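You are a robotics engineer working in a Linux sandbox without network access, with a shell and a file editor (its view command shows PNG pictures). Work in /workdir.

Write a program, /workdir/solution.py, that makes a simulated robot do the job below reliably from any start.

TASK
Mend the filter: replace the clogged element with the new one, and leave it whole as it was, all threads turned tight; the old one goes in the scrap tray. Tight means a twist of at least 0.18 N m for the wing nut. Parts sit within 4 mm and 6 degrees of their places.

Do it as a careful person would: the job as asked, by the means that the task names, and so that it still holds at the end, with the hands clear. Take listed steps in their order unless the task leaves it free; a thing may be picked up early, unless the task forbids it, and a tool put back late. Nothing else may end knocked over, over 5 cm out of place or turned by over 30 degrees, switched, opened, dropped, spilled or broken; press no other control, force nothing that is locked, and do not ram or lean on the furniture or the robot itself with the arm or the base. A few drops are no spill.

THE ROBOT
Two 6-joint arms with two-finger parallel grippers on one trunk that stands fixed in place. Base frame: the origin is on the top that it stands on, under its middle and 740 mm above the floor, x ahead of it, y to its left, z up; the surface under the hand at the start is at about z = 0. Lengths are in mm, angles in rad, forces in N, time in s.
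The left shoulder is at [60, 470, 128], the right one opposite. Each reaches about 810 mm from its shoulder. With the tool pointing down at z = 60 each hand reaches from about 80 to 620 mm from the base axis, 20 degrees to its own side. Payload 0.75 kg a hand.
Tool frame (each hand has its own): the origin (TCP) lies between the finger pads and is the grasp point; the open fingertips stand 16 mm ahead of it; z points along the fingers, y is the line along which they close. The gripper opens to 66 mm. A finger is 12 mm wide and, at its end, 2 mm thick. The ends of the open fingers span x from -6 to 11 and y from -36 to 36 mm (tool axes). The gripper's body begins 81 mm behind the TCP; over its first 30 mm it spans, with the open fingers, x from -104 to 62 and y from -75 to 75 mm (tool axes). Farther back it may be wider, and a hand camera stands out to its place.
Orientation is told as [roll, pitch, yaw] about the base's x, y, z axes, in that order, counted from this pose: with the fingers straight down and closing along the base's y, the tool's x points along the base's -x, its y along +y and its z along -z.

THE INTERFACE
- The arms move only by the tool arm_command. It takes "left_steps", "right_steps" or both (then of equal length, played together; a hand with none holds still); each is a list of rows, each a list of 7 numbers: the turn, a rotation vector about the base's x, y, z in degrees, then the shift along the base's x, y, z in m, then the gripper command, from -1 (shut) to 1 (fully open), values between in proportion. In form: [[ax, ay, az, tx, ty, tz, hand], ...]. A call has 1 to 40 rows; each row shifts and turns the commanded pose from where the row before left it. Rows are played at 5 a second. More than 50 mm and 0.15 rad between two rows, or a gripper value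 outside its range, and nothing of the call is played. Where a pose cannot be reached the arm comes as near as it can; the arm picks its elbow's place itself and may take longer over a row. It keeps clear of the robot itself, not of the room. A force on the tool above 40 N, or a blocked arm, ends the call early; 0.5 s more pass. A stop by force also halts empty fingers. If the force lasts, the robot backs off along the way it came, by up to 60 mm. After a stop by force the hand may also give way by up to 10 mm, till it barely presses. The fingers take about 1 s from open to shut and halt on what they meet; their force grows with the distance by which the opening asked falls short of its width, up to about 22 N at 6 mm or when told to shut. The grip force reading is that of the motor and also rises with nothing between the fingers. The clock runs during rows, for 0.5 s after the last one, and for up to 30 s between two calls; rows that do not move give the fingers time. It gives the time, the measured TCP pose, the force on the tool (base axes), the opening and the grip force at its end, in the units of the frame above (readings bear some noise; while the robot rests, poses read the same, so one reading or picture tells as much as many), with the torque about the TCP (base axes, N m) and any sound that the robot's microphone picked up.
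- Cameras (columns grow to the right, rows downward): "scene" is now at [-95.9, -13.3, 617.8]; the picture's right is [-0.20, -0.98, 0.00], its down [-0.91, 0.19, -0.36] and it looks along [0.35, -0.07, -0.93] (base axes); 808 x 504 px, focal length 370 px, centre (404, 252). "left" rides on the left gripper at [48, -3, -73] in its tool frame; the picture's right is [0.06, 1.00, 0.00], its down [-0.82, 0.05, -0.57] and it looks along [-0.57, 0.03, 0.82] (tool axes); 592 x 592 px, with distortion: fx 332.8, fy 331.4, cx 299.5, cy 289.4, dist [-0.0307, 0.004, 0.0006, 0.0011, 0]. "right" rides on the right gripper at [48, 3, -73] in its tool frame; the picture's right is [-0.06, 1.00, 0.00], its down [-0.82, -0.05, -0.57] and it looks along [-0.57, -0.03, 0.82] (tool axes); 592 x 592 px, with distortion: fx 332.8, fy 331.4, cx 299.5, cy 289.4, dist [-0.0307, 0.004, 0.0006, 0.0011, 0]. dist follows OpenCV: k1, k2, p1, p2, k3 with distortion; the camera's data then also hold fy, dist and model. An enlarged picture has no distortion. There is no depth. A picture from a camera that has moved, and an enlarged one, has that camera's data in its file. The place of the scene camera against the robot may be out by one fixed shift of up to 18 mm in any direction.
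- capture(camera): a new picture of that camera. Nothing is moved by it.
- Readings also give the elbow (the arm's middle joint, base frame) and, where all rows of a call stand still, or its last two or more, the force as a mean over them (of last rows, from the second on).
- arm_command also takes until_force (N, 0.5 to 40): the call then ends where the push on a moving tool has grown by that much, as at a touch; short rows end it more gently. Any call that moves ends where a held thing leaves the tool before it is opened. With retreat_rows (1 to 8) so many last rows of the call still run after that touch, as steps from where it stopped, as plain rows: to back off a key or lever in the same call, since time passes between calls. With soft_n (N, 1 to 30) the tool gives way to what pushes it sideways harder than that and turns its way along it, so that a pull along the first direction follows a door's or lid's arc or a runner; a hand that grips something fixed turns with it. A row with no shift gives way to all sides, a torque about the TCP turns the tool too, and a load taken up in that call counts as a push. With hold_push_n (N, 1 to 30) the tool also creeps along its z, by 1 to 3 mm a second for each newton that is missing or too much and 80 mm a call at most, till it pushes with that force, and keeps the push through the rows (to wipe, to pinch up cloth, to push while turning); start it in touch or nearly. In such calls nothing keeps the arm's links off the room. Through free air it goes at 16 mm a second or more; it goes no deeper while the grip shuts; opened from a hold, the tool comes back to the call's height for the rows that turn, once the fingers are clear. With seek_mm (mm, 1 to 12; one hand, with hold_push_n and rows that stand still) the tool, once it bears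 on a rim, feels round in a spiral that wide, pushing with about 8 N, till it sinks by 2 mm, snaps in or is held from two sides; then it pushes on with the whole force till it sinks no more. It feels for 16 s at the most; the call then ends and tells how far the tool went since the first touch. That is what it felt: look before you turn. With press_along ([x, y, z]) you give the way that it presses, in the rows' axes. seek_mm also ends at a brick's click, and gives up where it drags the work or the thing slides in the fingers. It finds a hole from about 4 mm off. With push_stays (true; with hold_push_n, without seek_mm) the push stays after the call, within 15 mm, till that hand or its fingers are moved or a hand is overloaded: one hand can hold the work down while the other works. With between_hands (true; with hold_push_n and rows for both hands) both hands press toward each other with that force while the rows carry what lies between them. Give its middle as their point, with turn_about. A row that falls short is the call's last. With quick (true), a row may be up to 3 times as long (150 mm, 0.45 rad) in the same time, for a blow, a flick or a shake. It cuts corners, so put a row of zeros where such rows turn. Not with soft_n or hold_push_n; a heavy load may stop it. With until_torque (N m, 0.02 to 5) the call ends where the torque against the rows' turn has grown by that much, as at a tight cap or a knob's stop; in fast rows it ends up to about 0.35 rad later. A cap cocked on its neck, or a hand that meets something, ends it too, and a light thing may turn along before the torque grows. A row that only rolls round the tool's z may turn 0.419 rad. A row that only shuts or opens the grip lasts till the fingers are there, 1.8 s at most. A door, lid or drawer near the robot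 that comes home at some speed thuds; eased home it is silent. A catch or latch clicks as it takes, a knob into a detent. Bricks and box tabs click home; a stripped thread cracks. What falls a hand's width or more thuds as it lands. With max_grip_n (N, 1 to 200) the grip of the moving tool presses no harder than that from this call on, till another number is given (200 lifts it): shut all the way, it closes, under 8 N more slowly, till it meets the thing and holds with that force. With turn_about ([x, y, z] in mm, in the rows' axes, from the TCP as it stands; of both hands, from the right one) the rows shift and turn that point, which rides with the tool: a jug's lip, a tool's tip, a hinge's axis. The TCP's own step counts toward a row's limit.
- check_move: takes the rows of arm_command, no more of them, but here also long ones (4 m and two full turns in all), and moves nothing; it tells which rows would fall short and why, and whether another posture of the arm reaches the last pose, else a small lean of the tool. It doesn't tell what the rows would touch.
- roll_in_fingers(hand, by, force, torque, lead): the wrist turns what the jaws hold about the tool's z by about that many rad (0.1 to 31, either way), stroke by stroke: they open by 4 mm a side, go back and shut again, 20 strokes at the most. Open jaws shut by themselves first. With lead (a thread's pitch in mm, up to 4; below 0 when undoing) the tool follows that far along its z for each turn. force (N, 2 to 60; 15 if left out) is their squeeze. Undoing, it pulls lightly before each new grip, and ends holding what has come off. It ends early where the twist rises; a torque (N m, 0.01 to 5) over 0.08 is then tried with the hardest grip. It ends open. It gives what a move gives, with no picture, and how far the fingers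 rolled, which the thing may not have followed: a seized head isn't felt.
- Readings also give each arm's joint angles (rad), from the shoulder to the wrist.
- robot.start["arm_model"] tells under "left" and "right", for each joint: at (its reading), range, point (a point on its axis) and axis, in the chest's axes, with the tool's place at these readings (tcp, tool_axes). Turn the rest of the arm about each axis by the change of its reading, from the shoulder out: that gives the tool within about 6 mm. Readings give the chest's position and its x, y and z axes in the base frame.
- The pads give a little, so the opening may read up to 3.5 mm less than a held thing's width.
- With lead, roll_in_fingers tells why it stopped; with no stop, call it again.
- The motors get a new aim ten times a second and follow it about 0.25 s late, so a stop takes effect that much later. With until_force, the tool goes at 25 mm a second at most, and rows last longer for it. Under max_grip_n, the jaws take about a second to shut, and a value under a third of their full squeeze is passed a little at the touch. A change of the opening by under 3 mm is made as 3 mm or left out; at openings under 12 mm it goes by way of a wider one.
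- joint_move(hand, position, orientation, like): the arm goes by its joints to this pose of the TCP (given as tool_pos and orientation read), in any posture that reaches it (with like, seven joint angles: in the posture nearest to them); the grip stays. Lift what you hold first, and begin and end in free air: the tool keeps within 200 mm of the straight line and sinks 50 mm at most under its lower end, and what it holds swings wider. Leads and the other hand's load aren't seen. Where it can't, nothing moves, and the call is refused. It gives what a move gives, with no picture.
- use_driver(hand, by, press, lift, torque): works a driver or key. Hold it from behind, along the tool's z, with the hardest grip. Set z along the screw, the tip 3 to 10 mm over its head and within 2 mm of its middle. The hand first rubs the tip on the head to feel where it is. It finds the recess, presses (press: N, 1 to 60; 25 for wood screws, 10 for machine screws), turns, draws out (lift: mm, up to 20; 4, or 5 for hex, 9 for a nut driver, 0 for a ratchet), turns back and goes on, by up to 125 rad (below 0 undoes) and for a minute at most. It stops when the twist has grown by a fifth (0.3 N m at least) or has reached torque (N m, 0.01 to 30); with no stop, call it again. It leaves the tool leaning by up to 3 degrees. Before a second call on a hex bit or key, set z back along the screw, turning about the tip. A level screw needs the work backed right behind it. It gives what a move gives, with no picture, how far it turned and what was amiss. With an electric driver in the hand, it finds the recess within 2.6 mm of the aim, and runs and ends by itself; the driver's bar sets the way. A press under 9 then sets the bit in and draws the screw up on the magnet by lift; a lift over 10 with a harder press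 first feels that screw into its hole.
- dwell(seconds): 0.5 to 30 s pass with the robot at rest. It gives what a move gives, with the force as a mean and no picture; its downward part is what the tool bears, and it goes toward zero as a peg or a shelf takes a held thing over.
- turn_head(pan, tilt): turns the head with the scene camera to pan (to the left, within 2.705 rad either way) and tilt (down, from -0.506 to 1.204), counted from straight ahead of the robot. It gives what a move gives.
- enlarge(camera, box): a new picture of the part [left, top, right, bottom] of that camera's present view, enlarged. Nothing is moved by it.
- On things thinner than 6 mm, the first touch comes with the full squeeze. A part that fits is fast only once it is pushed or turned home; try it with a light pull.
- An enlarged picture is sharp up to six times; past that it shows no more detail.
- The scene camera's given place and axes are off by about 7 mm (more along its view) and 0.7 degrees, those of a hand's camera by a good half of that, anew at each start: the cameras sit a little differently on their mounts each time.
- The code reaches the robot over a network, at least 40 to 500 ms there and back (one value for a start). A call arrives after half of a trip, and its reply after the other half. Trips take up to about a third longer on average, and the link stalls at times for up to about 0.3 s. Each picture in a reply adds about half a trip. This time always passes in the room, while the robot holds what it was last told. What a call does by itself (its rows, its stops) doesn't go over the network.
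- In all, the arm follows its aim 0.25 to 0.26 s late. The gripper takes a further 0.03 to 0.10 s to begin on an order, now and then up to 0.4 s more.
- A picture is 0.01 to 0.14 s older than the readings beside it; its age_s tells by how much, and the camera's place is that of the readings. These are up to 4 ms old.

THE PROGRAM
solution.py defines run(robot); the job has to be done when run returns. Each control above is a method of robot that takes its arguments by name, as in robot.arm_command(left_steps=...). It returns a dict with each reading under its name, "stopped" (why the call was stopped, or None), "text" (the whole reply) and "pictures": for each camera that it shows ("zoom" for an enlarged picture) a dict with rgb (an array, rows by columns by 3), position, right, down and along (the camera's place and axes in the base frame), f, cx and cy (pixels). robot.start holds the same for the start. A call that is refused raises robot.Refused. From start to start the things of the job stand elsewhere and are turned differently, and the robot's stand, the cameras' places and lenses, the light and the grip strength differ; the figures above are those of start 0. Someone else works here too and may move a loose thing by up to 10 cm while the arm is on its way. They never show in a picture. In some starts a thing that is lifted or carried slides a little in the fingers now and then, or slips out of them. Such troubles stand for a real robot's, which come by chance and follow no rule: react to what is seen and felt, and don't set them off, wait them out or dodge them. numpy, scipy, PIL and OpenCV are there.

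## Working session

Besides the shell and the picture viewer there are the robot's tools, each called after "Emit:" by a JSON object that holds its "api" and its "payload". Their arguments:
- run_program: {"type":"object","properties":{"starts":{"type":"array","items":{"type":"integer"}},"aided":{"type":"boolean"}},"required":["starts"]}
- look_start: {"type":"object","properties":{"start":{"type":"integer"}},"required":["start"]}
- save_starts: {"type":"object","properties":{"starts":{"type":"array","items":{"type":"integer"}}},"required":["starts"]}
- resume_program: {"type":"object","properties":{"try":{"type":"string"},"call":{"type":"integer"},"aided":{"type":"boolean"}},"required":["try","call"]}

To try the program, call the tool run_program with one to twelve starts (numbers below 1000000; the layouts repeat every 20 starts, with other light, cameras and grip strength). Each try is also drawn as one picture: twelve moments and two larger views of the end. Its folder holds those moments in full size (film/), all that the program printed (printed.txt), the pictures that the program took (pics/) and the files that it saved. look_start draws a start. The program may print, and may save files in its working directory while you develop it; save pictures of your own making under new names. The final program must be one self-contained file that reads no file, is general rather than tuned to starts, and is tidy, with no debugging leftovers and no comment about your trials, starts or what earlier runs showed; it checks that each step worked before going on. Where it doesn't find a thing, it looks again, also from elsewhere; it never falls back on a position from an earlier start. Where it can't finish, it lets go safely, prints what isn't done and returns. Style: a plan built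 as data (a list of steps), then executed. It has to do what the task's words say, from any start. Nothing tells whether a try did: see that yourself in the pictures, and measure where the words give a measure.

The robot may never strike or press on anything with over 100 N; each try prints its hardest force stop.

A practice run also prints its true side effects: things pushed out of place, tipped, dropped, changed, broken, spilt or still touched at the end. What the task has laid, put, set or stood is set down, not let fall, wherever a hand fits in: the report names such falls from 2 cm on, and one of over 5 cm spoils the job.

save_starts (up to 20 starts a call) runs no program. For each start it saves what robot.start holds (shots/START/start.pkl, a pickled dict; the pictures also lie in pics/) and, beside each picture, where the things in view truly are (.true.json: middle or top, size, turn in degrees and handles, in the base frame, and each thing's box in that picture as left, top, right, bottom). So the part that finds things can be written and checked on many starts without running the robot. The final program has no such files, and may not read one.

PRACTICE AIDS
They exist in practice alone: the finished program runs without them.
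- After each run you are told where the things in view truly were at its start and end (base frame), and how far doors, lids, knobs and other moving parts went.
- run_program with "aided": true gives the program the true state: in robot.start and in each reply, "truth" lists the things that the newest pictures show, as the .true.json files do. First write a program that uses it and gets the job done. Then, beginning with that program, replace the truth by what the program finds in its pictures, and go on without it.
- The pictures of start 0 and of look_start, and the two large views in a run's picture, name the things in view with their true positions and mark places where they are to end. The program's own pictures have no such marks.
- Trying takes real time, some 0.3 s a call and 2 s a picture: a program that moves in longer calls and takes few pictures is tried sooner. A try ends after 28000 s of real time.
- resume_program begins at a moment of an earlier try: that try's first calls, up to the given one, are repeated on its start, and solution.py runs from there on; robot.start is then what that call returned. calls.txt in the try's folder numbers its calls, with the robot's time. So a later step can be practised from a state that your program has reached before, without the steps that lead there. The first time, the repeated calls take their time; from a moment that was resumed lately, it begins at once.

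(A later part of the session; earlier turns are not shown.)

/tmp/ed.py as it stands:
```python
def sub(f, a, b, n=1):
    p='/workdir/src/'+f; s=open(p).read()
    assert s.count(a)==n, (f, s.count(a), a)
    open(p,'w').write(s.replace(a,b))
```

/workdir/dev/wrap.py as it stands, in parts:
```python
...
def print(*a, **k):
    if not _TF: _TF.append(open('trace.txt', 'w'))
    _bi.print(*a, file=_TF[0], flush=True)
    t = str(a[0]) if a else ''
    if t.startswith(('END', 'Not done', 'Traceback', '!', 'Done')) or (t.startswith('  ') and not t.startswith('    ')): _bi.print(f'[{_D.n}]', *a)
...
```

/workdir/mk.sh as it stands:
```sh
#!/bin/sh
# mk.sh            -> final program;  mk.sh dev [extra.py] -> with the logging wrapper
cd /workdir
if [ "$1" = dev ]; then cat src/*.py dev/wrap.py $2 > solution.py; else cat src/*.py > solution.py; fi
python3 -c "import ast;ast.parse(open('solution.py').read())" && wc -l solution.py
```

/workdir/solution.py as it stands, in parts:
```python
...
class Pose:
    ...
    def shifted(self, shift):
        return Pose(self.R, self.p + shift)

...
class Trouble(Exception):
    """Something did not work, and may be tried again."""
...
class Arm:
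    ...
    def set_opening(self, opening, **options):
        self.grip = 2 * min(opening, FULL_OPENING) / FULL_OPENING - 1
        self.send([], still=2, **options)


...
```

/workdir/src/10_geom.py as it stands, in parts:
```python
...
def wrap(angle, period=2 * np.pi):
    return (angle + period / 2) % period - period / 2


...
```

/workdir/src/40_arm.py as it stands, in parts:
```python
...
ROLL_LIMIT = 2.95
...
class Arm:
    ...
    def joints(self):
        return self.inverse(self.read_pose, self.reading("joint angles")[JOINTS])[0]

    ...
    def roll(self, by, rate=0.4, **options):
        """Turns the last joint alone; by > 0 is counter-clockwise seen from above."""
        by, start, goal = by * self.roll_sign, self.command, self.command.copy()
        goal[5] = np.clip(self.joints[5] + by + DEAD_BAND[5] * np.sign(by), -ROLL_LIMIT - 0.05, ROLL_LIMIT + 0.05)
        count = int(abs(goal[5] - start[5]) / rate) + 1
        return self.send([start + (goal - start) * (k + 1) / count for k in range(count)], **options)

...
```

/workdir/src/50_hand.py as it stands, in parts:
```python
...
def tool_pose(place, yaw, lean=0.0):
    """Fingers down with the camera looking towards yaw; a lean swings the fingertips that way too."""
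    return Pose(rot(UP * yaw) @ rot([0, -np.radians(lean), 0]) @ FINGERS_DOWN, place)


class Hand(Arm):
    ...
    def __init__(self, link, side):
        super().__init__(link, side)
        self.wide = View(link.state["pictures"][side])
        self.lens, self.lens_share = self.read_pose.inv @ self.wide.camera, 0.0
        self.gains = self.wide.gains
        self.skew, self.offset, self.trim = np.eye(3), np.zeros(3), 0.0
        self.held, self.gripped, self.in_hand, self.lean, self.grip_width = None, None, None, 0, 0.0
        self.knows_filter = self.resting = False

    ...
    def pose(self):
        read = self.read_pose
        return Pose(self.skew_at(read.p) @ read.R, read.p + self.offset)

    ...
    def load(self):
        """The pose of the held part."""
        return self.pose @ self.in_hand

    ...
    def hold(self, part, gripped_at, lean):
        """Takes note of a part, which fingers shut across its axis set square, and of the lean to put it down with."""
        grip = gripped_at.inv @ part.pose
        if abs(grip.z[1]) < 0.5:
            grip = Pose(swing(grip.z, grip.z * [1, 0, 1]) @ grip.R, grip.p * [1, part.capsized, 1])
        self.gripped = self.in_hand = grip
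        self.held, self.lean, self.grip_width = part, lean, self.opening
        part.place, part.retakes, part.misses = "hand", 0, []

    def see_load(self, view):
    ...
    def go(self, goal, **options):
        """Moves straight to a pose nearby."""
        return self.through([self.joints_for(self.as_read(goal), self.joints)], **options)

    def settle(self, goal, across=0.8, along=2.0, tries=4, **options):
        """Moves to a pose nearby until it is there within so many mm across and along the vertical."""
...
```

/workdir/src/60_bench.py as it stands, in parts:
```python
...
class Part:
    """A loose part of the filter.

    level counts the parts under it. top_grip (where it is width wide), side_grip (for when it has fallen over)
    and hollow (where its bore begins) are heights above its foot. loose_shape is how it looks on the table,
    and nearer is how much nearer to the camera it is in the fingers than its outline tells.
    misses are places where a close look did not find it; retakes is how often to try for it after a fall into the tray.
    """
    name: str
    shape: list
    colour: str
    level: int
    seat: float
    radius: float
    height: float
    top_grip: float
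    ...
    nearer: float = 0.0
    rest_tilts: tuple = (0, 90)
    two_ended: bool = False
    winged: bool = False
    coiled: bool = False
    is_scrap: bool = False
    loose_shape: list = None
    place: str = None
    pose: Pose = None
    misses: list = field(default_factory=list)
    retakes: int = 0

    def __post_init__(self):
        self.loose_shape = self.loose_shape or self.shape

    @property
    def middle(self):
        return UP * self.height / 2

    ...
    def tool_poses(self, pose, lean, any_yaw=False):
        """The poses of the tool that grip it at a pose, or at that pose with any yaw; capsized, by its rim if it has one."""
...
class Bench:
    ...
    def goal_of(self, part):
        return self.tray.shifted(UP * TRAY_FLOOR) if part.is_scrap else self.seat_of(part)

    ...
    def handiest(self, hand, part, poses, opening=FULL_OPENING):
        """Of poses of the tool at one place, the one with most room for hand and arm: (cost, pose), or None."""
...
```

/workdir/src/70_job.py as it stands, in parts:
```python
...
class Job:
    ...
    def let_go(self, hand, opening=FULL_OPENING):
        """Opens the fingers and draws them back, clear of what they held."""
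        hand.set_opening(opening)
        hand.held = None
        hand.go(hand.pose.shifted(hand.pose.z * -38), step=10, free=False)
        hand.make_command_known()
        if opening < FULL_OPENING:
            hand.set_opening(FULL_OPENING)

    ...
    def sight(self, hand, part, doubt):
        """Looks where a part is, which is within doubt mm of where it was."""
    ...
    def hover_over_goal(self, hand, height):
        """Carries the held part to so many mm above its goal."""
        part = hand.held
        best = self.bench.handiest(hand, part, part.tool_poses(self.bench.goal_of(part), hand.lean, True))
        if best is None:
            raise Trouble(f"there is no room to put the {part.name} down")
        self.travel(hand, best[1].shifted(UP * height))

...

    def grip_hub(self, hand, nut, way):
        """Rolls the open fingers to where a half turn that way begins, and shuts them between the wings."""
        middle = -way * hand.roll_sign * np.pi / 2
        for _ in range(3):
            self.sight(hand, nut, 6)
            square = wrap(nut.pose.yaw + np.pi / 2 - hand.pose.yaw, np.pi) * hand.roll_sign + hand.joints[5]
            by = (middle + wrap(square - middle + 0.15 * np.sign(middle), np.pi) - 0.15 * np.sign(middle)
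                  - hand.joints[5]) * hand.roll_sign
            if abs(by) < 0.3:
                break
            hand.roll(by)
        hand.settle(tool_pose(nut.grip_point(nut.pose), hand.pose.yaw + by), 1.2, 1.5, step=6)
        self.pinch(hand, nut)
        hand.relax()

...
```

```bash
cd /workdir && cat /tmp/ed.py; python3 - <<'E'
exec(open('/tmp/ed.py').read())
old='''    def grip_hub(self, hand, nut, way):
        """Rolls the open fingers to where a half turn that way begins, and shuts them between the wings."""
        middle = -way * hand.roll_sign * np.pi / 2
        for _ in range(3):
            self.sight(hand, nut, 6)
            square = wrap(nut.pose.yaw + np.pi / 2 - hand.pose.yaw, np.pi) * hand.roll_sign + hand.joints[5]
            by = (middle + wrap(square - middle + 0.15 * np.sign(middle), np.pi) - 0.15 * np.sign(middle)
                  - hand.joints[5]) * hand.roll_sign
            if abs(by) < 0.3:
                break
            hand.roll(by)
        hand.settle('''
new='''    def turn_to_square(self, hand, nut):
        """Looks at the nut, and returns the smallest turn that sets the fingers square to its wings."""
        self.sight(hand, nut, 6)
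        return wrap(nut.pose.yaw + np.pi / 2 - hand.pose.yaw, np.pi)

    def grip_hub(self, hand, nut, way):
        """Rolls the open fingers to where a half turn that way begins, and shuts them between the wings."""
        to_middle = -way * (ROLL_LIMIT - np.pi / 2) - hand.joints[5] * hand.roll_sign
        by = to_middle + wrap(self.turn_to_square(hand, nut) - to_middle, np.pi)
        if abs(by) > 0.3:
            hand.roll(by)
            by = self.turn_to_square(hand, nut)
        hand.settle('''
sub('70_job.py', old, new, 1)
E
python3 - <<'E'
import pickle
s=pickle.load(open('/workdir/shots/0/start.pkl','rb'))
print(s['arm_model']['left']['range'])
E
sed -n 10,36p runs/036_start143/trace.txt | cut -c1-200
```

```text
def sub(f, a, b, n=1):
    p='/workdir/src/'+f; s=open(p).read()
    assert s.count(a)==n, (f, s.count(a), a)
    open(p,'w').write(s.replace(a,b))
[[-3.05433, 3.05433], [-1.81514, 1.22173], [0.0, 0.0], [0.03491, 3.10669], [-3.05433, 3.05433], [-1.8326, 2.19911], [-3.05433, 3.05433]]
    [14] 6s search_table new element share 0.91 moved [ 0.2  0.5 -4. ] at [ 153.1 -205.3   -4. ] tilt [-0.8  0.7] yaw 3 TRUE[14] [151.0, -200.0] z[0.0, 66.0] yaw-95.0 tilt0 (0.0s)
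    [14] 6s search_table new element share 0.22 moved [-0.8  1.3 -2.6] at [ 125.8 -183.7   25. ] tilt 90 yaw -38 TRUE[14] [151.0, -200.0] z[0.0, 66.0] yaw-95.0 tilt0 (0.3s)
unscrew the wing nut
=== STEP 2 at call 14, t=5.5
    route wing nut [150.7  -5.8 144. ] tilt 0 yaw -0 None ('right', 0, 90)
    [15] 15s cross miss [ 0.5 -0.2 -2.8] r at [151.2  -6.  225.2] yaw 90 J6 -0.19 o 65.9 F [-1.3 -8.1 -2.9] M [-0.08, 0.03, -0.07]  off [0. 0. 0.] sag [  0 -17 -15   1   2   1]
    [16] 15s find_lens  share 0.84 moved [ 0.1 -0.1  0.1] at [151.3  -6.  225.3] tilt [-0.1 -0.3] yaw 90  (0.0s)
    [17] 15s pin  share 0.92 moved [ 1.2 11.9  4. ] at [153.3   7.6   4.1] tilt [-1.2 -1.3] yaw -2  (0.2s)
    [17] 15s sight wing nut share 0.73 moved [-0.1  0.9 -1.6] at [150.8  -4.9 142.4] tilt [-1.1  0.1] yaw -0 TRUE[17] [150.0, 0.0] z[144.0, 168.0] yaw-90.0 tilt0 (0.2s)
    [18] 18s settle miss [-0.9  0.2  0.3] r at [149.8  -5.7 191.6] yaw 90 J6 -0.14 o 65.9 F [2.2 7.8 1.4] M [-0.08, 0.04, 0.08]  off [ 2.2 -8.4 -3.8] sag [  0 -17 -14   0   2   0]
    [19] 18s pin  share 0.91 moved [-0.7  0.2 -0.4] at [149.9  -5.6  -0.4] tilt [ 0.1 -0.1] yaw -0  (0.1s)
    [19] 18s sight wing nut share 0.72 moved [-0.   0.9  0.9] at [150.5  -5.  143.3] tilt [0.6 0.3] yaw 0 TRUE[19] [150.0, 0.0] z[144.0, 168.0] yaw-90.0 tilt0 (0.2s)
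    [23] 24s ease_to True miss [0.7 0.1 1.1] r at [151.4  -5.8 162.9] yaw 90 J6 -0.15 o 65.9 F [1.6 9.1 2. ] M [-0.07, -0.02, 0.02]  off [ 2.8 -8.5 -3.5] sag [  0 -17 -14   0   2   0]
    [23] 24s settle miss [0.7 0.1 1.1] r at [151.4  -5.8 162.9] yaw 90 J6 -0.15 o 65.9 F [1.6 9.1 2. ] M [-0.07, -0.02, 0.02]  off [ 2.8 -8.5 -3.5] sag [  0 -17 -14   0   2   0]
    [24] 24s pin  share 0.86 moved [-0.3  0.3 -0.6] at [150.4  -5.4  -0.6] tilt [-0.  -0.1] yaw -0  (0.1s)
    [24] 24s sight wing nut share 0.63 moved [-0.1  0.1  1.1] at [150.5  -5.7 144.4] tilt [ 0.8 -0.4] yaw -0 TRUE[24] [150.0, 0.0] z[144.0, 168.0] yaw-90.0 tilt0 (0.2s)
    [24] 24s settle miss [ 1.  -0.1  0.6] r at [151.7  -5.9 163.5] yaw 90 J6 -0.15 o 65.9 F [1.6 9.1 2. ] M [-0.07, -0.02, 0.02]  off [ 3.1 -8.6 -2.9] sag [  0 -17 -14   0   2   0]
    [25] 24s pin  share 0.85 moved [-0.   0.1 -0. ] at [150.7  -5.8  -0. ] tilt [-0.  0.] yaw -0  (0.1s)
    [25] 24s sight wing nut share 0.66 moved [-0.1 -0.1  0.3] at [150.5  -5.9 144.7] tilt [ 0.8 -0.4] yaw -180 TRUE[25] [150.0, 0.0] z[144.0, 168.0] yaw-90.0 tilt0 (0.2s)
    [26] 27s roll -3.1 False r at [152.4  -6.7 163.4] yaw -90 J6 2.98 o 65.9 F [ 1.1  6.2 -0.4] M [-0.01, 0.02, 0.09]  off [ 3.1 -8.7 -2.8] sag [  0 -17 -14   0   2   0]
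    [27] 27s pin  share 0.85 moved [-1.3 -0.6 -0.2] at [147.7  -7.6  -0.1] tilt [1.4 1. ] yaw -0  (0.1s)
    [27] 27s sight wing nut share 0.57 moved [ 0.  -0.2 -0.7] at [150.9  -6.2 144. ] tilt [-1.   0.7] yaw -0 TRUE[27] [150.0, 0.0] z[144.0, 168.0] yaw-90.0 tilt0 (0.2s)
    [28] 30s roll 3.1 False r at [151.2  -8.7 163.8] yaw 90 J6 -0.15 o 65.9 F [-0.9  0.9 -1.9] M [0.09, -0.01, -0.06]  off [ 2.  -9.6 -2.7] sag [  0 -17 -14   0   2   0]
    [29] 30s pin  share 0.88 moved [1.3 0.3 0.1] at [153.8  -4.5   0.1] tilt [-1.4 -0.9] yaw -0  (0.1s)
    [29] 30s sight wing nut share 0.66 moved [-0.1  0.1  0.3] at [150.4  -5.7 144.3] tilt [ 0.9 -0.5] yaw 0 TRUE[29] [150.0, 0.0] z[144.0, 168.0] yaw-90.0 tilt0 (0.2s)
    [30] 33s roll -3.1 False r at [152.1  -7.7 164.1] yaw -90 J6 2.98 o 65.9 F [ 0.4 -0.2 -1.4] M [0.09, -0.04, 0.06]  off [ 3.  -8.5 -2.7] sag [  0 -17 -14   0   2   0]
! refused arm_command row 27 steps farther than a row can; nothing moved
```

```bash
cd /workdir && sh mk.sh && diff dev/final_v2.py solution.py; python3 -m pyflakes solution.py 2>&1 | head
```

```text
1823 solution.py
1629a1630,1634
>     def turn_to_square(self, hand, nut):
>         """Looks at the nut, and returns the smallest turn that sets the fingers square to its wings."""
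>         self.sight(hand, nut, 6)
>         return wrap(nut.pose.yaw + np.pi / 2 - hand.pose.yaw, np.pi)
> 
1632,1639c1637,1639
<         middle = -way * hand.roll_sign * np.pi / 2
<         for _ in range(3):
<             self.sight(hand, nut, 6)
<             square = wrap(nut.pose.yaw + np.pi / 2 - hand.pose.yaw, np.pi) * hand.roll_sign + hand.joints[5]
<             by = (middle + wrap(square - middle + 0.15 * np.sign(middle), np.pi) - 0.15 * np.sign(middle)
<                   - hand.joints[5]) * hand.roll_sign
<             if abs(by) < 0.3:
<                 break
---
>         to_middle = -way * (ROLL_LIMIT - np.pi / 2) - hand.joints[5] * hand.roll_sign
>         by = to_middle + wrap(self.turn_to_square(hand, nut) - to_middle, np.pi)
>         if abs(by) > 0.3:
1640a1641
>             by = self.turn_to_square(hand, nut)
python3.13: No module named pyflakes
```

Emit:
{"api": "run_program", "payload": {"starts": [155,156,157,158,159,160,161,162,163,164,165,166]}}

```text
start 155: the program ran to its end; ended at 906 s after 504 calls; force stops 0; side effects: none; picture: runs/037_start155/film.png
truly, at the start (base frame, mm): new element middle [268.0, -185.0, 33.0], turned 78.0 degrees; filter cover middle [300.0, -50.0, 110.0], turned -90.0 degrees; wing nut middle [300.0, -50.0, 156.0], turned -90.0 degrees; scrap tray top [300.0, 220.0, 4.0], turned -90.0 degrees; scrap tray middle [300.0, 220.0, 15.0], turned -90.0 degrees; diesel filter leaflet middle [513.0, -111.0, 133.0], turned -84.0 degrees
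truly, at the end (base frame, mm): new element middle [302.0, -50.0, 73.0], turned 89.0 degrees; filter cover middle [300.0, -50.0, 110.0], turned -91.0 degrees; wing nut middle [300.0, -50.0, 156.0], turned 2.0 degrees; clogged element middle [304.0, 217.0, 37.0], turned -68.0 degrees; scrap tray top [300.0, 220.0, 4.0], turned -90.0 degrees; scrap tray middle [300.0, 220.0, 15.0], turned -90.0 degrees
get the hands' cameras ready
look over the bench
unscrew the wing nut
take the cover off
take the spring off
put the clogged element in the scrap tray
fit the new element
put the spring back
put the cover back
put the wing nut on
tighten the wing nut
take the hands clear
Done: the filter is mended.

start 156: the program ran to its end; ended at 786 s after 552 calls; force stops 0; side effects: none; picture: runs/037_start156/film.png
truly, at the start (base frame, mm): new element middle [190.0, -188.0, 33.0], turned -71.0 degrees; filter cover middle [350.0, -50.0, 110.0], turned -90.0 degrees; wing nut middle [350.0, -50.0, 156.0], turned -90.0 degrees; scrap tray top [350.0, 220.0, 4.0], turned -90.0 degrees; scrap tray middle [350.0, 220.0, 15.0], turned -90.0 degrees; diesel filter leaflet middle [563.0, -16.0, 133.0], turned -89.0 degrees
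truly, at the end (base frame, mm): new element middle [351.0, -49.0, 73.0], turned -74.0 degrees; filter cover middle [350.0, -50.0, 110.0], turned -90.0 degrees; wing nut middle [350.0, -50.0, 156.0], turned -146.0 degrees; clogged element middle [355.0, 219.0, 37.0], turned -73.0 degrees; scrap tray top [350.0, 220.0, 4.0], turned -90.0 degrees; scrap tray middle [350.0, 220.0, 15.0], turned -90.0 degrees
get the hands' cameras ready
look over the bench
unscrew the wing nut
take the cover off
  the cover has slipped out of the fingers
take the spring off
put the clogged element in the scrap tray
fit the new element
put the spring back
put the cover back
put the wing nut on
tighten the wing nut
take the hands clear
Done: the filter is mended.

start 157: the program ran to its end; ended at 738 s after 508 calls; force stops 0; side effects: none; picture: runs/037_start157/film.png
truly, at the start (base frame, mm): new element middle [122.0, -128.0, 33.0], turned -46.0 degrees; filter cover middle [200.0, 0.0, 110.0], turned -90.0 degrees; wing nut middle [200.0, 0.0, 156.0], turned -90.0 degrees; scrap tray top [200.0, 270.0, 4.0], turned -90.0 degrees; scrap tray middle [200.0, 270.0, 15.0], turned -90.0 degrees; fuel filter box middle [520.0, -455.0, 45.0], turned -93.0 degrees; fuel filter box middle [510.0, -550.0, 45.0], turned -85.0 degrees; diesel filter leaflet middle [416.0, -118.0, 133.0], turned -90.0 degrees
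truly, at the end (base frame, mm): filter cover middle [199.0, 0.0, 110.0], turned -90.0 degrees; wing nut middle [200.0, 0.0, 156.0], turned -135.0 degrees; clogged element middle [201.0, 272.0, 37.0], turned -61.0 degrees; scrap tray top [200.0, 270.0, 4.0], turned -90.0 degrees; scrap tray middle [200.0, 270.0, 15.0], turned -90.0 degrees; spray can middle [510.0, 560.0, 100.0], turned -90.0 degrees; fuel filter box middle [520.0, -455.0, 45.0], turned -93.0 degrees; fuel filter box middle [510.0, -550.0, 45.0], turned -85.0 degrees
get the hands' cameras ready
look over the bench
unscrew the wing nut
take the cover off
take the spring off
put the clogged element in the scrap tray
fit the new element
put the spring back
put the cover back
put the wing nut on
tighten the wing nut
take the hands clear
Done: the filter is mended.

start 158: the program ran to its end; ended at 844 s after 498 calls; force stops 0; side effects: none; picture: runs/037_start158/film.png
truly, at the start (base frame, mm): new element middle [271.0, -183.0, 33.0], turned 34.0 degrees; filter cover middle [250.0, -50.0, 110.0], turned -90.0 degrees; wing nut middle [250.0, -50.0, 156.0], turned -90.0 degrees; scrap tray top [250.0, 220.0, 4.0], turned -90.0 degrees; diesel filter leaflet middle [479.0, -20.0, 133.0], turned -91.0 degrees; scrap tray middle [250.0, 220.0, 15.0], turned -90.0 degrees
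truly, at the end (base frame, mm): new element middle [252.0, -51.0, 73.0], turned -23.0 degrees; filter cover middle [251.0, -50.0, 110.0], turned -90.0 degrees; wing nut middle [250.0, -50.0, 156.0], turned 63.0 degrees; clogged element middle [253.0, 216.0, 37.0], turned -60.0 degrees; scrap tray top [250.0, 220.0, 4.0], turned -90.0 degrees; scrap tray middle [250.0, 220.0, 15.0], turned -90.0 degrees; spray can middle [560.0, 510.0, 100.0], turned -90.0 degrees
get the hands' cameras ready
look over the bench
unscrew the wing nut
take the cover off
take the spring off
put the clogged element in the scrap tray
fit the new element
put the spring back
put the cover back
put the wing nut on
tighten the wing nut
take the hands clear
Done: the filter is mended.

start 159: the program ran to its end; ended at 703 s after 490 calls; force stops 0; side effects: none; picture: runs/037_start159/film.png
truly, at the start (base frame, mm): new element middle [154.0, -323.0, 33.0], turned -74.0 degrees; filter cover middle [200.0, 0.0, 110.0], turned -90.0 degrees; wing nut middle [200.0, 0.0, 156.0], turned -90.0 degrees; scrap tray top [200.0, 270.0, 4.0], turned -90.0 degrees; diesel filter leaflet middle [455.0, -123.0, 133.0], turned -90.0 degrees; scrap tray middle [200.0, 270.0, 15.0], turned -90.0 degrees
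truly, at the end (base frame, mm): filter cover middle [201.0, 0.0, 110.0], turned -90.0 degrees; wing nut middle [200.0, 0.0, 156.0], turned -144.0 degrees; clogged element middle [202.0, 273.0, 37.0], turned -75.0 degrees; scrap tray top [200.0, 270.0, 4.0], turned -90.0 degrees; scrap tray middle [200.0, 270.0, 15.0], turned -90.0 degrees; spray can middle [510.0, 560.0, 100.0], turned -90.0 degrees; fuel filter box middle [520.0, -455.0, 45.0], turned -93.0 degrees
get the hands' cameras ready
look over the bench
unscrew the wing nut
take the cover off
take the spring off
put the clogged element in the scrap tray
fit the new element
put the spring back
put the cover back
put the wing nut on
tighten the wing nut
take the hands clear
Done: the filter is mended.

start 160: the program ran to its end; ended at 850 s after 513 calls; force stops 0; side effects: none; picture: runs/037_start160/film.png
truly, at the start (base frame, mm): new element middle [42.0, -318.0, 33.0], turned 135.0 degrees; filter cover middle [150.0, -100.0, 110.0], turned -90.0 degrees; wing nut middle [150.0, -100.0, 156.0], turned -90.0 degrees; scrap tray top [150.0, 170.0, 4.0], turned -90.0 degrees; spray can middle [460.0, 460.0, 100.0], turned -90.0 degrees; diesel filter leaflet middle [363.0, -208.0, 133.0], turned -81.0 degrees; fuel filter box middle [470.0, -555.0, 45.0], turned -93.0 degrees; fuel filter box middle [460.0, -650.0, 45.0], turned -85.0 degrees
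truly, at the end (base frame, mm): filter cover middle [150.0, -100.0, 110.0], turned -90.0 degrees; wing nut middle [150.0, -100.0, 156.0], turned -118.0 degrees; clogged element middle [150.0, 163.0, 37.0], turned -91.0 degrees; spray can middle [460.0, 460.0, 100.0], turned -90.0 degrees; diesel filter leaflet middle [363.0, -208.0, 133.0], turned -81.0 degrees; fuel filter box middle [470.0, -555.0, 45.0], turned -93.0 degrees; scrap tray middle [150.0, 170.0, 15.0], turned -90.0 degrees; fuel filter box middle [460.0, -650.0, 45.0], turned -85.0 degrees
get the hands' cameras ready
look over the bench
unscrew the wing nut
take the cover off
take the spring off
put the clogged element in the scrap tray
fit the new element
put the spring back
put the cover back
put the wing nut on
tighten the wing nut
take the hands clear
Done: the filter is mended.

start 161: the program ran to its end; ended at 731 s after 506 calls; force stops 0; side effects: none; picture: runs/037_start161/film.png
truly, at the start (base frame, mm): new element middle [141.0, -156.0, 33.0], turned 17.0 degrees; filter cover middle [150.0, 0.0, 110.0], turned -90.0 degrees; wing nut middle [150.0, 0.0, 156.0], turned -90.0 degrees; scrap tray top [150.0, 270.0, 4.0], turned -90.0 degrees; diesel filter leaflet middle [385.0, -85.0, 133.0], turned -89.0 degrees; scrap tray middle [150.0, 270.0, 15.0], turned -90.0 degrees; spray can middle [460.0, 560.0, 100.0], turned -90.0 degrees
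truly, at the end (base frame, mm): filter cover middle [150.0, 0.0, 110.0], turned -89.0 degrees; wing nut middle [150.0, 0.0, 156.0], turned 95.0 degrees; clogged element middle [153.0, 270.0, 37.0], turned -89.0 degrees; scrap tray top [150.0, 270.0, 4.0], turned -90.0 degrees; scrap tray middle [150.0, 270.0, 15.0], turned -90.0 degrees; spray can middle [460.0, 560.0, 100.0], turned -90.0 degrees; fuel filter box middle [470.0, -455.0, 45.0], turned -93.0 degrees; fuel filter box middle [460.0, -550.0, 45.0], turned -85.0 degrees
get the hands' cameras ready
look over the bench
unscrew the wing nut
take the cover off
take the spring off
put the clogged element in the scrap tray
fit the new element
put the spring back
put the cover back
put the wing nut on
tighten the wing nut
take the hands clear
Done: the filter is mended.

start 162: the program ran to its end; ended at 890 s after 516 calls; force stops 0; side effects: none; picture: runs/037_start162/film.png
truly, at the start (base frame, mm): new element middle [194.0, -181.0, 33.0], turned -36.0 degrees; filter cover middle [250.0, 100.0, 110.0], turned -90.0 degrees; wing nut middle [250.0, 100.0, 156.0], turned -90.0 degrees; scrap tray top [250.0, 370.0, 4.0], turned -90.0 degrees; scrap tray middle [250.0, 370.0, 15.0], turned -90.0 degrees; diesel filter leaflet middle [452.0, 42.0, 133.0], turned -80.0 degrees; fuel filter box middle [560.0, -450.0, 45.0], turned -85.0 degrees; fuel filter box middle [570.0, -355.0, 45.0], turned -93.0 degrees
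truly, at the end (base frame, mm): filter cover middle [251.0, 100.0, 110.0], turned -89.0 degrees; wing nut middle [250.0, 100.0, 156.0], turned 102.0 degrees; clogged element middle [254.0, 372.0, 37.0], turned -54.0 degrees; scrap tray top [250.0, 370.0, 4.0], turned -90.0 degrees; scrap tray middle [250.0, 370.0, 15.0], turned -90.0 degrees
get the hands' cameras ready
look over the bench
unscrew the wing nut
take the cover off
take the spring off
put the clogged element in the scrap tray
fit the new element
put the spring back
put the cover back
put the wing nut on
tighten the wing nut
take the hands clear
Done: the filter is mended.

start 163: the program ran to its end; ended at 890 s after 489 calls; force stops 0; side effects: none; picture: runs/037_start163/film.png
truly, at the start (base frame, mm): new element middle [151.0, -200.0, 33.0], turned -95.0 degrees; filter cover middle [150.0, 0.0, 110.0], turned -90.0 degrees; wing nut middle [150.0, 0.0, 156.0], turned -90.0 degrees; scrap tray top [150.0, 270.0, 4.0], turned -90.0 degrees; diesel filter leaflet middle [374.0, 65.0, 133.0], turned -80.0 degrees; scrap tray middle [150.0, 270.0, 15.0], turned -90.0 degrees
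truly, at the end (base frame, mm): filter cover middle [150.0, 0.0, 110.0], turned -89.0 degrees; wing nut middle [150.0, 0.0, 156.0], turned -87.0 degrees; clogged element middle [152.0, 269.0, 37.0], turned -89.0 degrees; scrap tray top [150.0, 270.0, 4.0], turned -90.0 degrees; scrap tray middle [150.0, 270.0, 15.0], turned -90.0 degrees; spray can middle [460.0, 560.0, 100.0], turned -90.0 degrees; fuel filter box middle [470.0, -455.0, 45.0], turned -93.0 degrees; fuel filter box middle [460.0, -550.0, 45.0], turned -85.0 degrees
get the hands' cameras ready
look over the bench
unscrew the wing nut
take the cover off
take the spring off
put the clogged element in the scrap tray
fit the new element
put the spring back
put the cover back
put the wing nut on
tighten the wing nut
take the hands clear
Done: the filter is mended.

start 164: the program ran to its end; ended at 837 s after 552 calls; force stops 0; side effects: none; picture: runs/037_start164/film.png
truly, at the start (base frame, mm): new element middle [105.0, -48.0, 33.0], turned 96.0 degrees; filter cover middle [250.0, 0.0, 110.0], turned -90.0 degrees; wing nut middle [250.0, 0.0, 156.0], turned -90.0 degrees; scrap tray top [250.0, 270.0, 4.0], turned -90.0 degrees; scrap tray middle [250.0, 270.0, 15.0], turned -90.0 degrees; fuel filter box middle [570.0, -455.0, 45.0], turned -93.0 degrees; fuel filter box middle [560.0, -550.0, 45.0], turned -85.0 degrees; diesel filter leaflet middle [468.0, -83.0, 133.0], turned -102.0 degrees
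truly, at the end (base frame, mm): filter cover middle [251.0, 0.0, 110.0], turned -89.0 degrees; wing nut middle [250.0, 0.0, 156.0], turned 45.0 degrees; clogged element middle [249.0, 268.0, 37.0], turned -76.0 degrees; scrap tray top [250.0, 270.0, 4.0], turned -90.0 degrees; scrap tray middle [250.0, 270.0, 15.0], turned -90.0 degrees
get the hands' cameras ready
look over the bench
unscrew the wing nut
take the cover off
take the spring off
put the clogged element in the scrap tray
fit the new element
put the spring back
put the cover back
put the wing nut on
tighten the wing nut
take the hands clear
Done: the filter is mended.

start 165: the program ran to its end; ended at 731 s after 485 calls; force stops 0; side effects: none; picture: runs/037_start165/film.png
truly, at the start (base frame, mm): new element middle [166.0, -89.0, 33.0], turned -88.0 degrees; filter cover middle [250.0, 0.0, 110.0], turned -90.0 degrees; wing nut middle [250.0, 0.0, 156.0], turned -90.0 degrees; scrap tray top [250.0, 270.0, 4.0], turned -90.0 degrees; scrap tray middle [250.0, 270.0, 15.0], turned -90.0 degrees; diesel filter leaflet middle [415.0, -36.0, 133.0], turned -88.0 degrees; fuel filter box middle [570.0, -455.0, 45.0], turned -93.0 degrees; fuel filter box middle [560.0, -550.0, 45.0], turned -85.0 degrees
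truly, at the end (base frame, mm): filter cover middle [250.0, 0.0, 110.0], turned -105.0 degrees; wing nut middle [250.0, 0.0, 156.0], turned 167.0 degrees; clogged element middle [249.0, 270.0, 37.0], turned -76.0 degrees; scrap tray top [250.0, 270.0, 4.0], turned -90.0 degrees; scrap tray middle [250.0, 270.0, 15.0], turned -90.0 degrees
get the hands' cameras ready
look over the bench
unscrew the wing nut
take the cover off
take the spring off
put the clogged element in the scrap tray
fit the new element
put the spring back
put the cover back
put the wing nut on
tighten the wing nut
take the hands clear
Done: the filter is mended.

start 166: the program ran to its end; ended at 824 s after 528 calls; force stops 0; side effects: none; picture: runs/037_start166/film.png
truly, at the start (base frame, mm): new element middle [357.0, -138.0, 33.0], turned 122.0 degrees; filter cover middle [250.0, 50.0, 110.0], turned -90.0 degrees; wing nut middle [250.0, 50.0, 156.0], turned -90.0 degrees; scrap tray top [250.0, 320.0, 4.0], turned -90.0 degrees; scrap tray middle [250.0, 320.0, 15.0], turned -90.0 degrees; diesel filter leaflet middle [514.0, 73.0, 133.0], turned -89.0 degrees; fuel filter box middle [560.0, -500.0, 45.0], turned -85.0 degrees; fuel filter box middle [570.0, -405.0, 45.0], turned -93.0 degrees
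truly, at the end (base frame, mm): new element middle [250.0, 49.0, 73.0], turned 147.0 degrees; filter cover middle [250.0, 50.0, 110.0], turned -76.0 degrees; wing nut middle [250.0, 50.0, 156.0], turned 93.0 degrees; clogged element middle [253.0, 321.0, 37.0], turned -60.0 degrees; scrap tray top [250.0, 320.0, 4.0], turned -90.0 degrees; scrap tray middle [250.0, 320.0, 15.0], turned -90.0 degrees
get the hands' cameras ready
look over the bench
unscrew the wing nut
take the cover off
take the spring off
put the clogged element in the scrap tray
fit the new element
put the spring back
put the cover back
put the wing nut on
tighten the wing nut
take the hands clear
Done: the filter is mended.
```

```bash
cd /workdir && cp solution.py dev/final_v3.py && rm -rf /tmp/src_bak13 && cp -r src /tmp/src_bak13 && python3 - <<'E'
exec(open('/tmp/ed.py').read())
sub('50_hand.py', '''        self.held, self.gripped, self.in_hand, self.lean, self.grip_width = None, None, None, 0, 0.0
''', '''        self.held = self.gripped = self.in_hand = None
        self.lean, self.grip_width, self.turn_in_hand = 0, 0.0, 0.0
''')
sub('50_hand.py', '''        self.held, self.lean, self.grip_width = part, lean, self.opening
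        part.place, part.retakes, part.misses = "hand", 0, []
''', '''        self.held, self.lean, self.grip_width, self.turn_in_hand = part, lean, self.opening, part.turned - gripped_at.yaw
        part.place, part.retakes, part.misses = "hand", 0, []

    def release(self, opening):
        self.set_opening(opening)
        if self.held:
            self.held.turned, self.held = self.pose.yaw + self.turn_in_hand, None
''')
sub('60_bench.py', '''    misses are places where a close look did not find it; retakes is how often to try for it after a fall into the tray.
''', '''    turned is how far the hands have turned it about the vertical, which no picture of a round part tells.
    misses are places where a close look did not find it; retakes is how often to try for it after a fall into the tray.
''')
sub('60_bench.py', '''    pose: Pose = None
    misses''', '''    pose: Pose = None
    turned: float = 0.0
    misses''')
sub('70_job.py', '''        hand.set_opening(opening)
        hand.held = None
        hand.go(hand.pose.shifted(hand.pose.z * -38)''', '''        hand.release(opening)
        hand.go(hand.pose.shifted(hand.pose.z * -38)''')
sub('70_job.py', '''        """Carries the held part to so many mm above its goal."""
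        part = hand.held
        best = self.bench.handiest(hand, part, part.tool_poses(self.bench.goal_of(part), hand.lean, True))
        if best is None:
            raise Trouble(f"there is no room to put the {part.name} down")
''', '''        """Carries the held part to so many mm above its goal; spring and cover turned as they were, if there is room."""
        bench, part = self.bench, hand.held
        best = bench.handiest(hand, part, part.tool_poses(bench.goal_of(part), hand.lean, True))
        if best is None:
            raise Trouble(f"there is no room to put the {part.name} down")
        if part.level > 0 and not part.winged:
            as_it_was = bench.handiest(hand, part, [tool_pose(best[1].p, -hand.turn_in_hand, hand.lean)])
            best = as_it_was if as_it_was and as_it_was[0] < best[0] + 10 else best
''')
E
sh mk.sh && diff dev/final_v3.py solution.py; awk 'length > 130' solution.py | wc -l
```

```text
1833 solution.py
763c763,764
<         self.held, self.gripped, self.in_hand, self.lean, self.grip_width = None, None, None, 0, 0.0
---
>         self.held = self.gripped = self.in_hand = None
>         self.lean, self.grip_width, self.turn_in_hand = 0, 0.0, 0.0
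812c813
<         self.held, self.lean, self.grip_width = part, lean, self.opening
---
>         self.held, self.lean, self.grip_width, self.turn_in_hand = part, lean, self.opening, part.turned - gripped_at.yaw
814a816,820
>     def release(self, opening):
>         self.set_opening(opening)
>         if self.held:
>             self.held.turned, self.held = self.pose.yaw + self.turn_in_hand, None
> 
931a938
>     turned is how far the hands have turned it about the vertical, which no picture of a round part tells.
953a961
>     turned: float = 0.0
1365,1366c1373
<         hand.set_opening(opening)
<         hand.held = None
---
>         hand.release(opening)
1555,1557c1562,1564
<         """Carries the held part to so many mm above its goal."""
<         part = hand.held
<         best = self.bench.handiest(hand, part, part.tool_poses(self.bench.goal_of(part), hand.lean, True))
---
>         """Carries the held part to so many mm above its goal; spring and cover turned as they were, if there is room."""
>         bench, part = self.bench, hand.held
>         best = bench.handiest(hand, part, part.tool_poses(bench.goal_of(part), hand.lean, True))
1559a1567,1569
>         if part.level > 0 and not part.winged:
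>             as_it_was = bench.handiest(hand, part, [tool_pose(best[1].p, -hand.turn_in_hand, hand.lean)])
>             best = as_it_was if as_it_was and as_it_was[0] < best[0] + 10 else best
0
```

Emit:
{"api": "run_program", "payload": {"starts": [167,173,179,184,185,186,168,169,170,171,172,174]}}

```text
start 167: the program ran to its end; ended at 880 s after 514 calls; force stops 0; side effects: none; picture: runs/038_start167/film.png
truly, at the start (base frame, mm): new element middle [81.0, -256.0, 33.0], turned 36.0 degrees; filter cover middle [200.0, 0.0, 110.0], turned -90.0 degrees; wing nut middle [200.0, 0.0, 156.0], turned -90.0 degrees; scrap tray top [200.0, 270.0, 4.0], turned -90.0 degrees; diesel filter leaflet middle [390.0, -93.0, 133.0], turned -79.0 degrees; scrap tray middle [200.0, 270.0, 15.0], turned -90.0 degrees
truly, at the end (base frame, mm): filter cover middle [201.0, 0.0, 110.0], turned -90.0 degrees; wing nut middle [200.0, 0.0, 156.0], turned 78.0 degrees; clogged element middle [203.0, 271.0, 37.0], turned -75.0 degrees; scrap tray top [200.0, 270.0, 4.0], turned -90.0 degrees; scrap tray middle [200.0, 270.0, 15.0], turned -90.0 degrees; spray can middle [510.0, 560.0, 100.0], turned -90.0 degrees; fuel filter box middle [520.0, -455.0, 45.0], turned -93.0 degrees
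get the hands' cameras ready
look over the bench
unscrew the wing nut
take the cover off
take the spring off
put the clogged element in the scrap tray
fit the new element
  the new element is not where it was
put the spring back
put the cover back
put the wing nut on
tighten the wing nut
take the hands clear
Done: the filter is mended.

start 173: the program ran to its end; ended at 693 s after 504 calls; force stops 0; side effects: none; picture: runs/038_start173/film.png
truly, at the start (base frame, mm): new element middle [160.0, -169.0, 33.0], turned -84.0 degrees; filter cover middle [300.0, -100.0, 110.0], turned -90.0 degrees; wing nut middle [300.0, -100.0, 156.0], turned -90.0 degrees; scrap tray top [300.0, 170.0, 4.0], turned -90.0 degrees; diesel filter leaflet middle [524.0, -84.0, 133.0], turned -101.0 degrees; spray can middle [610.0, 460.0, 100.0], turned -90.0 degrees; scrap tray middle [300.0, 170.0, 15.0], turned -90.0 degrees
truly, at the end (base frame, mm): filter cover middle [301.0, -100.0, 110.0], turned -87.0 degrees; wing nut middle [300.0, -100.0, 156.0], turned 33.0 degrees; clogged element middle [303.0, 164.0, 37.0], turned -75.0 degrees; scrap tray top [300.0, 170.0, 4.0], turned -90.0 degrees; scrap tray middle [300.0, 170.0, 15.0], turned -90.0 degrees
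get the hands' cameras ready
look over the bench
unscrew the wing nut
take the cover off
take the spring off
put the clogged element in the scrap tray
fit the new element
put the spring back
put the cover back
put the wing nut on
tighten the wing nut
take the hands clear
Done: the filter is mended.

start 179: the program ran to its end; ended at 902 s after 530 calls; force stops 0; side effects: none; picture: runs/038_start179/film.png
truly, at the start (base frame, mm): new element middle [154.0, -323.0, 33.0], turned -74.0 degrees; filter cover middle [200.0, 0.0, 110.0], turned -90.0 degrees; wing nut middle [200.0, 0.0, 156.0], turned -90.0 degrees; scrap tray top [200.0, 270.0, 4.0], turned -90.0 degrees; diesel filter leaflet middle [455.0, -123.0, 133.0], turned -90.0 degrees; scrap tray middle [200.0, 270.0, 15.0], turned -90.0 degrees
truly, at the end (base frame, mm): filter cover middle [199.0, 0.0, 110.0], turned -90.0 degrees; wing nut middle [200.0, 0.0, 156.0], turned -118.0 degrees; clogged element middle [202.0, 272.0, 37.0], turned -79.0 degrees; scrap tray top [200.0, 270.0, 4.0], turned -90.0 degrees; scrap tray middle [200.0, 270.0, 15.0], turned -90.0 degrees; spray can middle [510.0, 560.0, 100.0], turned -90.0 degrees; fuel filter box middle [520.0, -455.0, 45.0], turned -93.0 degrees
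get the hands' cameras ready
look over the bench
unscrew the wing nut
  the wing nut has slipped out of the fingers
take the cover off
take the spring off
put the clogged element in the scrap tray
fit the new element
put the spring back
put the cover back
put the wing nut on
tighten the wing nut
take the hands clear
Done: the filter is mended.

start 184: the program ran to its end; ended at 822 s after 532 calls; force stops 0; side effects: none; picture: runs/038_start184/film.png
truly, at the start (base frame, mm): new element middle [105.0, -48.0, 33.0], turned 96.0 degrees; filter cover middle [250.0, 0.0, 110.0], turned -90.0 degrees; wing nut middle [250.0, 0.0, 156.0], turned -90.0 degrees; scrap tray top [250.0, 270.0, 4.0], turned -90.0 degrees; scrap tray middle [250.0, 270.0, 15.0], turned -90.0 degrees; fuel filter box middle [570.0, -455.0, 45.0], turned -93.0 degrees; fuel filter box middle [560.0, -550.0, 45.0], turned -85.0 degrees; diesel filter leaflet middle [468.0, -83.0, 133.0], turned -102.0 degrees
truly, at the end (base frame, mm): filter cover middle [250.0, 0.0, 110.0], turned -90.0 degrees; wing nut middle [250.0, 0.0, 156.0], turned 63.0 degrees; clogged element middle [248.0, 270.0, 37.0], turned -62.0 degrees; scrap tray top [250.0, 270.0, 4.0], turned -90.0 degrees; scrap tray middle [250.0, 270.0, 15.0], turned -90.0 degrees
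get the hands' cameras ready
look over the bench
unscrew the wing nut
take the cover off
take the spring off
put the clogged element in the scrap tray
fit the new element
put the spring back
put the cover back
put the wing nut on
tighten the wing nut
take the hands clear
Done: the filter is mended.

start 185: the program ran to its end; ended at 758 s after 531 calls; force stops 0; side effects: none; picture: runs/038_start185/film.png
truly, at the start (base frame, mm): new element middle [166.0, -89.0, 33.0], turned -88.0 degrees; filter cover middle [250.0, 0.0, 110.0], turned -90.0 degrees; wing nut middle [250.0, 0.0, 156.0], turned -90.0 degrees; scrap tray top [250.0, 270.0, 4.0], turned -90.0 degrees; diesel filter leaflet middle [415.0, -36.0, 133.0], turned -88.0 degrees; scrap tray middle [250.0, 270.0, 15.0], turned -90.0 degrees
truly, at the end (base frame, mm): filter cover middle [249.0, 0.0, 110.0], turned -90.0 degrees; wing nut middle [250.0, 0.0, 156.0], turned 78.0 degrees; clogged element middle [252.0, 268.0, 37.0], turned -61.0 degrees; scrap tray top [250.0, 270.0, 4.0], turned -90.0 degrees; scrap tray middle [250.0, 270.0, 15.0], turned -90.0 degrees
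get the hands' cameras ready
look over the bench
unscrew the wing nut
take the cover off
take the spring off
put the clogged element in the scrap tray
fit the new element
put the spring back
put the cover back
put the wing nut on
tighten the wing nut
take the hands clear
Done: the filter is mended.

start 186: the program ran to its end; ended at 855 s after 529 calls; force stops 0; side effects: none; picture: runs/038_start186/film.png
truly, at the start (base frame, mm): new element middle [357.0, -138.0, 33.0], turned 122.0 degrees; filter cover middle [250.0, 50.0, 110.0], turned -90.0 degrees; wing nut middle [250.0, 50.0, 156.0], turned -90.0 degrees; scrap tray top [250.0, 320.0, 4.0], turned -90.0 degrees; scrap tray middle [250.0, 320.0, 15.0], turned -90.0 degrees; diesel filter leaflet middle [514.0, 73.0, 133.0], turned -89.0 degrees; fuel filter box middle [560.0, -500.0, 45.0], turned -85.0 degrees; fuel filter box middle [570.0, -405.0, 45.0], turned -93.0 degrees
truly, at the end (base frame, mm): new element middle [251.0, 50.0, 73.0], turned 150.0 degrees; filter cover middle [250.0, 50.0, 110.0], turned -90.0 degrees; wing nut middle [250.0, 50.0, 156.0], turned 79.0 degrees; clogged element middle [248.0, 321.0, 37.0], turned -59.0 degrees; scrap tray top [250.0, 320.0, 4.0], turned -90.0 degrees; scrap tray middle [250.0, 320.0, 15.0], turned -90.0 degrees
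get the hands' cameras ready
look over the bench
unscrew the wing nut
take the cover off
take the spring off
put the clogged element in the scrap tray
fit the new element
put the spring back
put the cover back
put the wing nut on
tighten the wing nut
take the hands clear
Done: the filter is mended.

start 168: the program ran to its end; ended at 748 s after 523 calls; force stops 0; side effects: none; picture: runs/038_start168/film.png
truly, at the start (base frame, mm): new element middle [324.0, -44.0, 33.0], turned 72.0 degrees; filter cover middle [300.0, 100.0, 110.0], turned -90.0 degrees; wing nut middle [300.0, 100.0, 156.0], turned -90.0 degrees; scrap tray top [300.0, 370.0, 4.0], turned -90.0 degrees; scrap tray middle [300.0, 370.0, 15.0], turned -90.0 degrees; fuel filter box middle [610.0, -450.0, 45.0], turned -85.0 degrees; fuel filter box middle [620.0, -355.0, 45.0], turned -93.0 degrees
truly, at the end (base frame, mm): filter cover middle [299.0, 100.0, 110.0], turned -91.0 degrees; wing nut middle [300.0, 100.0, 156.0], turned 106.0 degrees; clogged element middle [301.0, 368.0, 37.0], turned -45.0 degrees; scrap tray top [300.0, 370.0, 4.0], turned -90.0 degrees; scrap tray middle [300.0, 370.0, 15.0], turned -90.0 degrees
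get the hands' cameras ready
look over the bench
unscrew the wing nut
take the cover off
take the spring off
put the clogged element in the scrap tray
fit the new element
put the spring back
put the cover back
put the wing nut on
tighten the wing nut
take the hands clear
Done: the filter is mended.

start 169: the program ran to its end; ended at 793 s after 526 calls; force stops 0; side effects: none; picture: runs/038_start169/film.png
truly, at the start (base frame, mm): new element middle [343.0, -67.0, 33.0], turned 56.0 degrees; filter cover middle [250.0, 0.0, 110.0], turned -90.0 degrees; wing nut middle [250.0, 0.0, 156.0], turned -90.0 degrees; scrap tray top [250.0, 270.0, 4.0], turned -90.0 degrees; scrap tray middle [250.0, 270.0, 15.0], turned -90.0 degrees; diesel filter leaflet middle [500.0, -21.0, 133.0], turned -89.0 degrees
truly, at the end (base frame, mm): new element middle [251.0, 0.0, 73.0], turned 121.0 degrees; filter cover middle [251.0, 0.0, 110.0], turned -89.0 degrees; wing nut middle [250.0, 0.0, 156.0], turned 62.0 degrees; clogged element middle [251.0, 270.0, 37.0], turned -61.0 degrees; scrap tray top [250.0, 270.0, 4.0], turned -90.0 degrees; scrap tray middle [250.0, 270.0, 15.0], turned -90.0 degrees
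get the hands' cameras ready
look over the bench
unscrew the wing nut
take the cover off
take the spring off
put the clogged element in the scrap tray
fit the new element
put the spring back
put the cover back
put the wing nut on
tighten the wing nut
take the hands clear
Done: the filter is mended.

start 170: the program ran to its end; ended at 806 s after 506 calls; force stops 0; side effects: none; picture: runs/038_start170/film.png
truly, at the start (base frame, mm): new element middle [274.0, -215.0, 33.0], turned 24.0 degrees; filter cover middle [250.0, -50.0, 110.0], turned -90.0 degrees; wing nut middle [250.0, -50.0, 156.0], turned -90.0 degrees; scrap tray top [250.0, 220.0, 4.0], turned -90.0 degrees; diesel filter leaflet middle [464.0, 16.0, 133.0], turned -86.0 degrees; scrap tray middle [250.0, 220.0, 15.0], turned -90.0 degrees
truly, at the end (base frame, mm): new element middle [250.0, -52.0, 73.0], turned 25.0 degrees; filter cover middle [250.0, -49.0, 110.0], turned -91.0 degrees; wing nut middle [250.0, -50.0, 156.0], turned 49.0 degrees; clogged element middle [254.0, 215.0, 37.0], turned -76.0 degrees; scrap tray top [250.0, 220.0, 4.0], turned -90.0 degrees; scrap tray middle [250.0, 220.0, 15.0], turned -90.0 degrees; spray can middle [560.0, 510.0, 100.0], turned -90.0 degrees
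get the hands' cameras ready
look over the bench
unscrew the wing nut
take the cover off
take the spring off
put the clogged element in the scrap tray
fit the new element
put the spring back
put the cover back
  the cover is not where it was
put the wing nut on
tighten the wing nut
take the hands clear
Done: the filter is mended.

start 171: the program ran to its end; ended at 762 s after 534 calls; force stops 0; side effects: none; picture: runs/038_start171/film.png
truly, at the start (base frame, mm): new element middle [105.0, -238.0, 33.0], turned 90.0 degrees; filter cover middle [200.0, 0.0, 110.0], turned -90.0 degrees; wing nut middle [200.0, 0.0, 156.0], turned -90.0 degrees; scrap tray top [200.0, 270.0, 4.0], turned -90.0 degrees; diesel filter leaflet middle [454.0, -115.0, 133.0], turned -92.0 degrees; scrap tray middle [200.0, 270.0, 15.0], turned -90.0 degrees
truly, at the end (base frame, mm): filter cover middle [200.0, 0.0, 110.0], turned -94.0 degrees; wing nut middle [200.0, 0.0, 156.0], turned 60.0 degrees; clogged element middle [200.0, 269.0, 37.0], turned -75.0 degrees; scrap tray top [200.0, 270.0, 4.0], turned -90.0 degrees; scrap tray middle [200.0, 270.0, 15.0], turned -90.0 degrees; spray can middle [510.0, 560.0, 100.0], turned -90.0 degrees; fuel filter box middle [520.0, -455.0, 45.0], turned -93.0 degrees
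get the hands' cameras ready
look over the bench
unscrew the wing nut
take the cover off
  the cover has slipped out of the fingers
take the spring off
put the clogged element in the scrap tray
fit the new element
put the spring back
put the cover back
put the wing nut on
tighten the wing nut
take the hands clear
Done: the filter is mended.

start 172: the program ran to its end; ended at 818 s after 521 calls; force stops 0; side effects: none; picture: runs/038_start172/film.png
truly, at the start (base frame, mm): new element middle [46.0, -91.0, 33.0], turned -7.0 degrees; filter cover middle [200.0, 0.0, 110.0], turned -90.0 degrees; wing nut middle [200.0, 0.0, 156.0], turned -90.0 degrees; scrap tray top [200.0, 270.0, 4.0], turned -90.0 degrees; scrap tray middle [200.0, 270.0, 15.0], turned -90.0 degrees; fuel filter box middle [520.0, -455.0, 45.0], turned -93.0 degrees; fuel filter box middle [510.0, -550.0, 45.0], turned -85.0 degrees; diesel filter leaflet middle [429.0, -109.0, 133.0], turned -81.0 degrees
truly, at the end (base frame, mm): filter cover middle [200.0, 0.0, 110.0], turned -94.0 degrees; wing nut middle [200.0, 0.0, 156.0], turned 43.0 degrees; clogged element middle [200.0, 271.0, 37.0], turned -74.0 degrees; scrap tray top [200.0, 270.0, 4.0], turned -90.0 degrees; scrap tray middle [200.0, 270.0, 15.0], turned -90.0 degrees; spray can middle [510.0, 560.0, 100.0], turned -90.0 degrees; fuel filter box middle [520.0, -455.0, 45.0], turned -93.0 degrees
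get the hands' cameras ready
look over the bench
unscrew the wing nut
take the cover off
take the spring off
put the clogged element in the scrap tray
fit the new element
put the spring back
put the cover back
put the wing nut on
tighten the wing nut
take the hands clear
Done: the filter is mended.

start 174: the program ran to its end; ended at 763 s after 539 calls; force stops 0; side effects: none; picture: runs/038_start174/film.png
truly, at the start (base frame, mm): new element middle [266.0, -226.0, 33.0], turned 0.0 degrees; filter cover middle [350.0, -50.0, 110.0], turned -90.0 degrees; wing nut middle [350.0, -50.0, 156.0], turned -90.0 degrees; scrap tray top [350.0, 220.0, 4.0], turned -90.0 degrees; scrap tray middle [350.0, 220.0, 15.0], turned -90.0 degrees; diesel filter leaflet middle [593.0, 45.0, 133.0], turned -87.0 degrees
truly, at the end (base frame, mm): filter cover middle [351.0, -50.0, 110.0], turned -90.0 degrees; wing nut middle [350.0, -50.0, 156.0], turned 47.0 degrees; clogged element middle [354.0, 216.0, 37.0], turned -75.0 degrees; scrap tray top [350.0, 220.0, 4.0], turned -90.0 degrees; scrap tray middle [350.0, 220.0, 15.0], turned -90.0 degrees
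get the hands' cameras ready
look over the bench
unscrew the wing nut
take the cover off
take the spring off
put the clogged element in the scrap tray
fit the new element
put the spring back
put the cover back
put the wing nut on
tighten the wing nut
take the hands clear
Done: the filter is mended.
```

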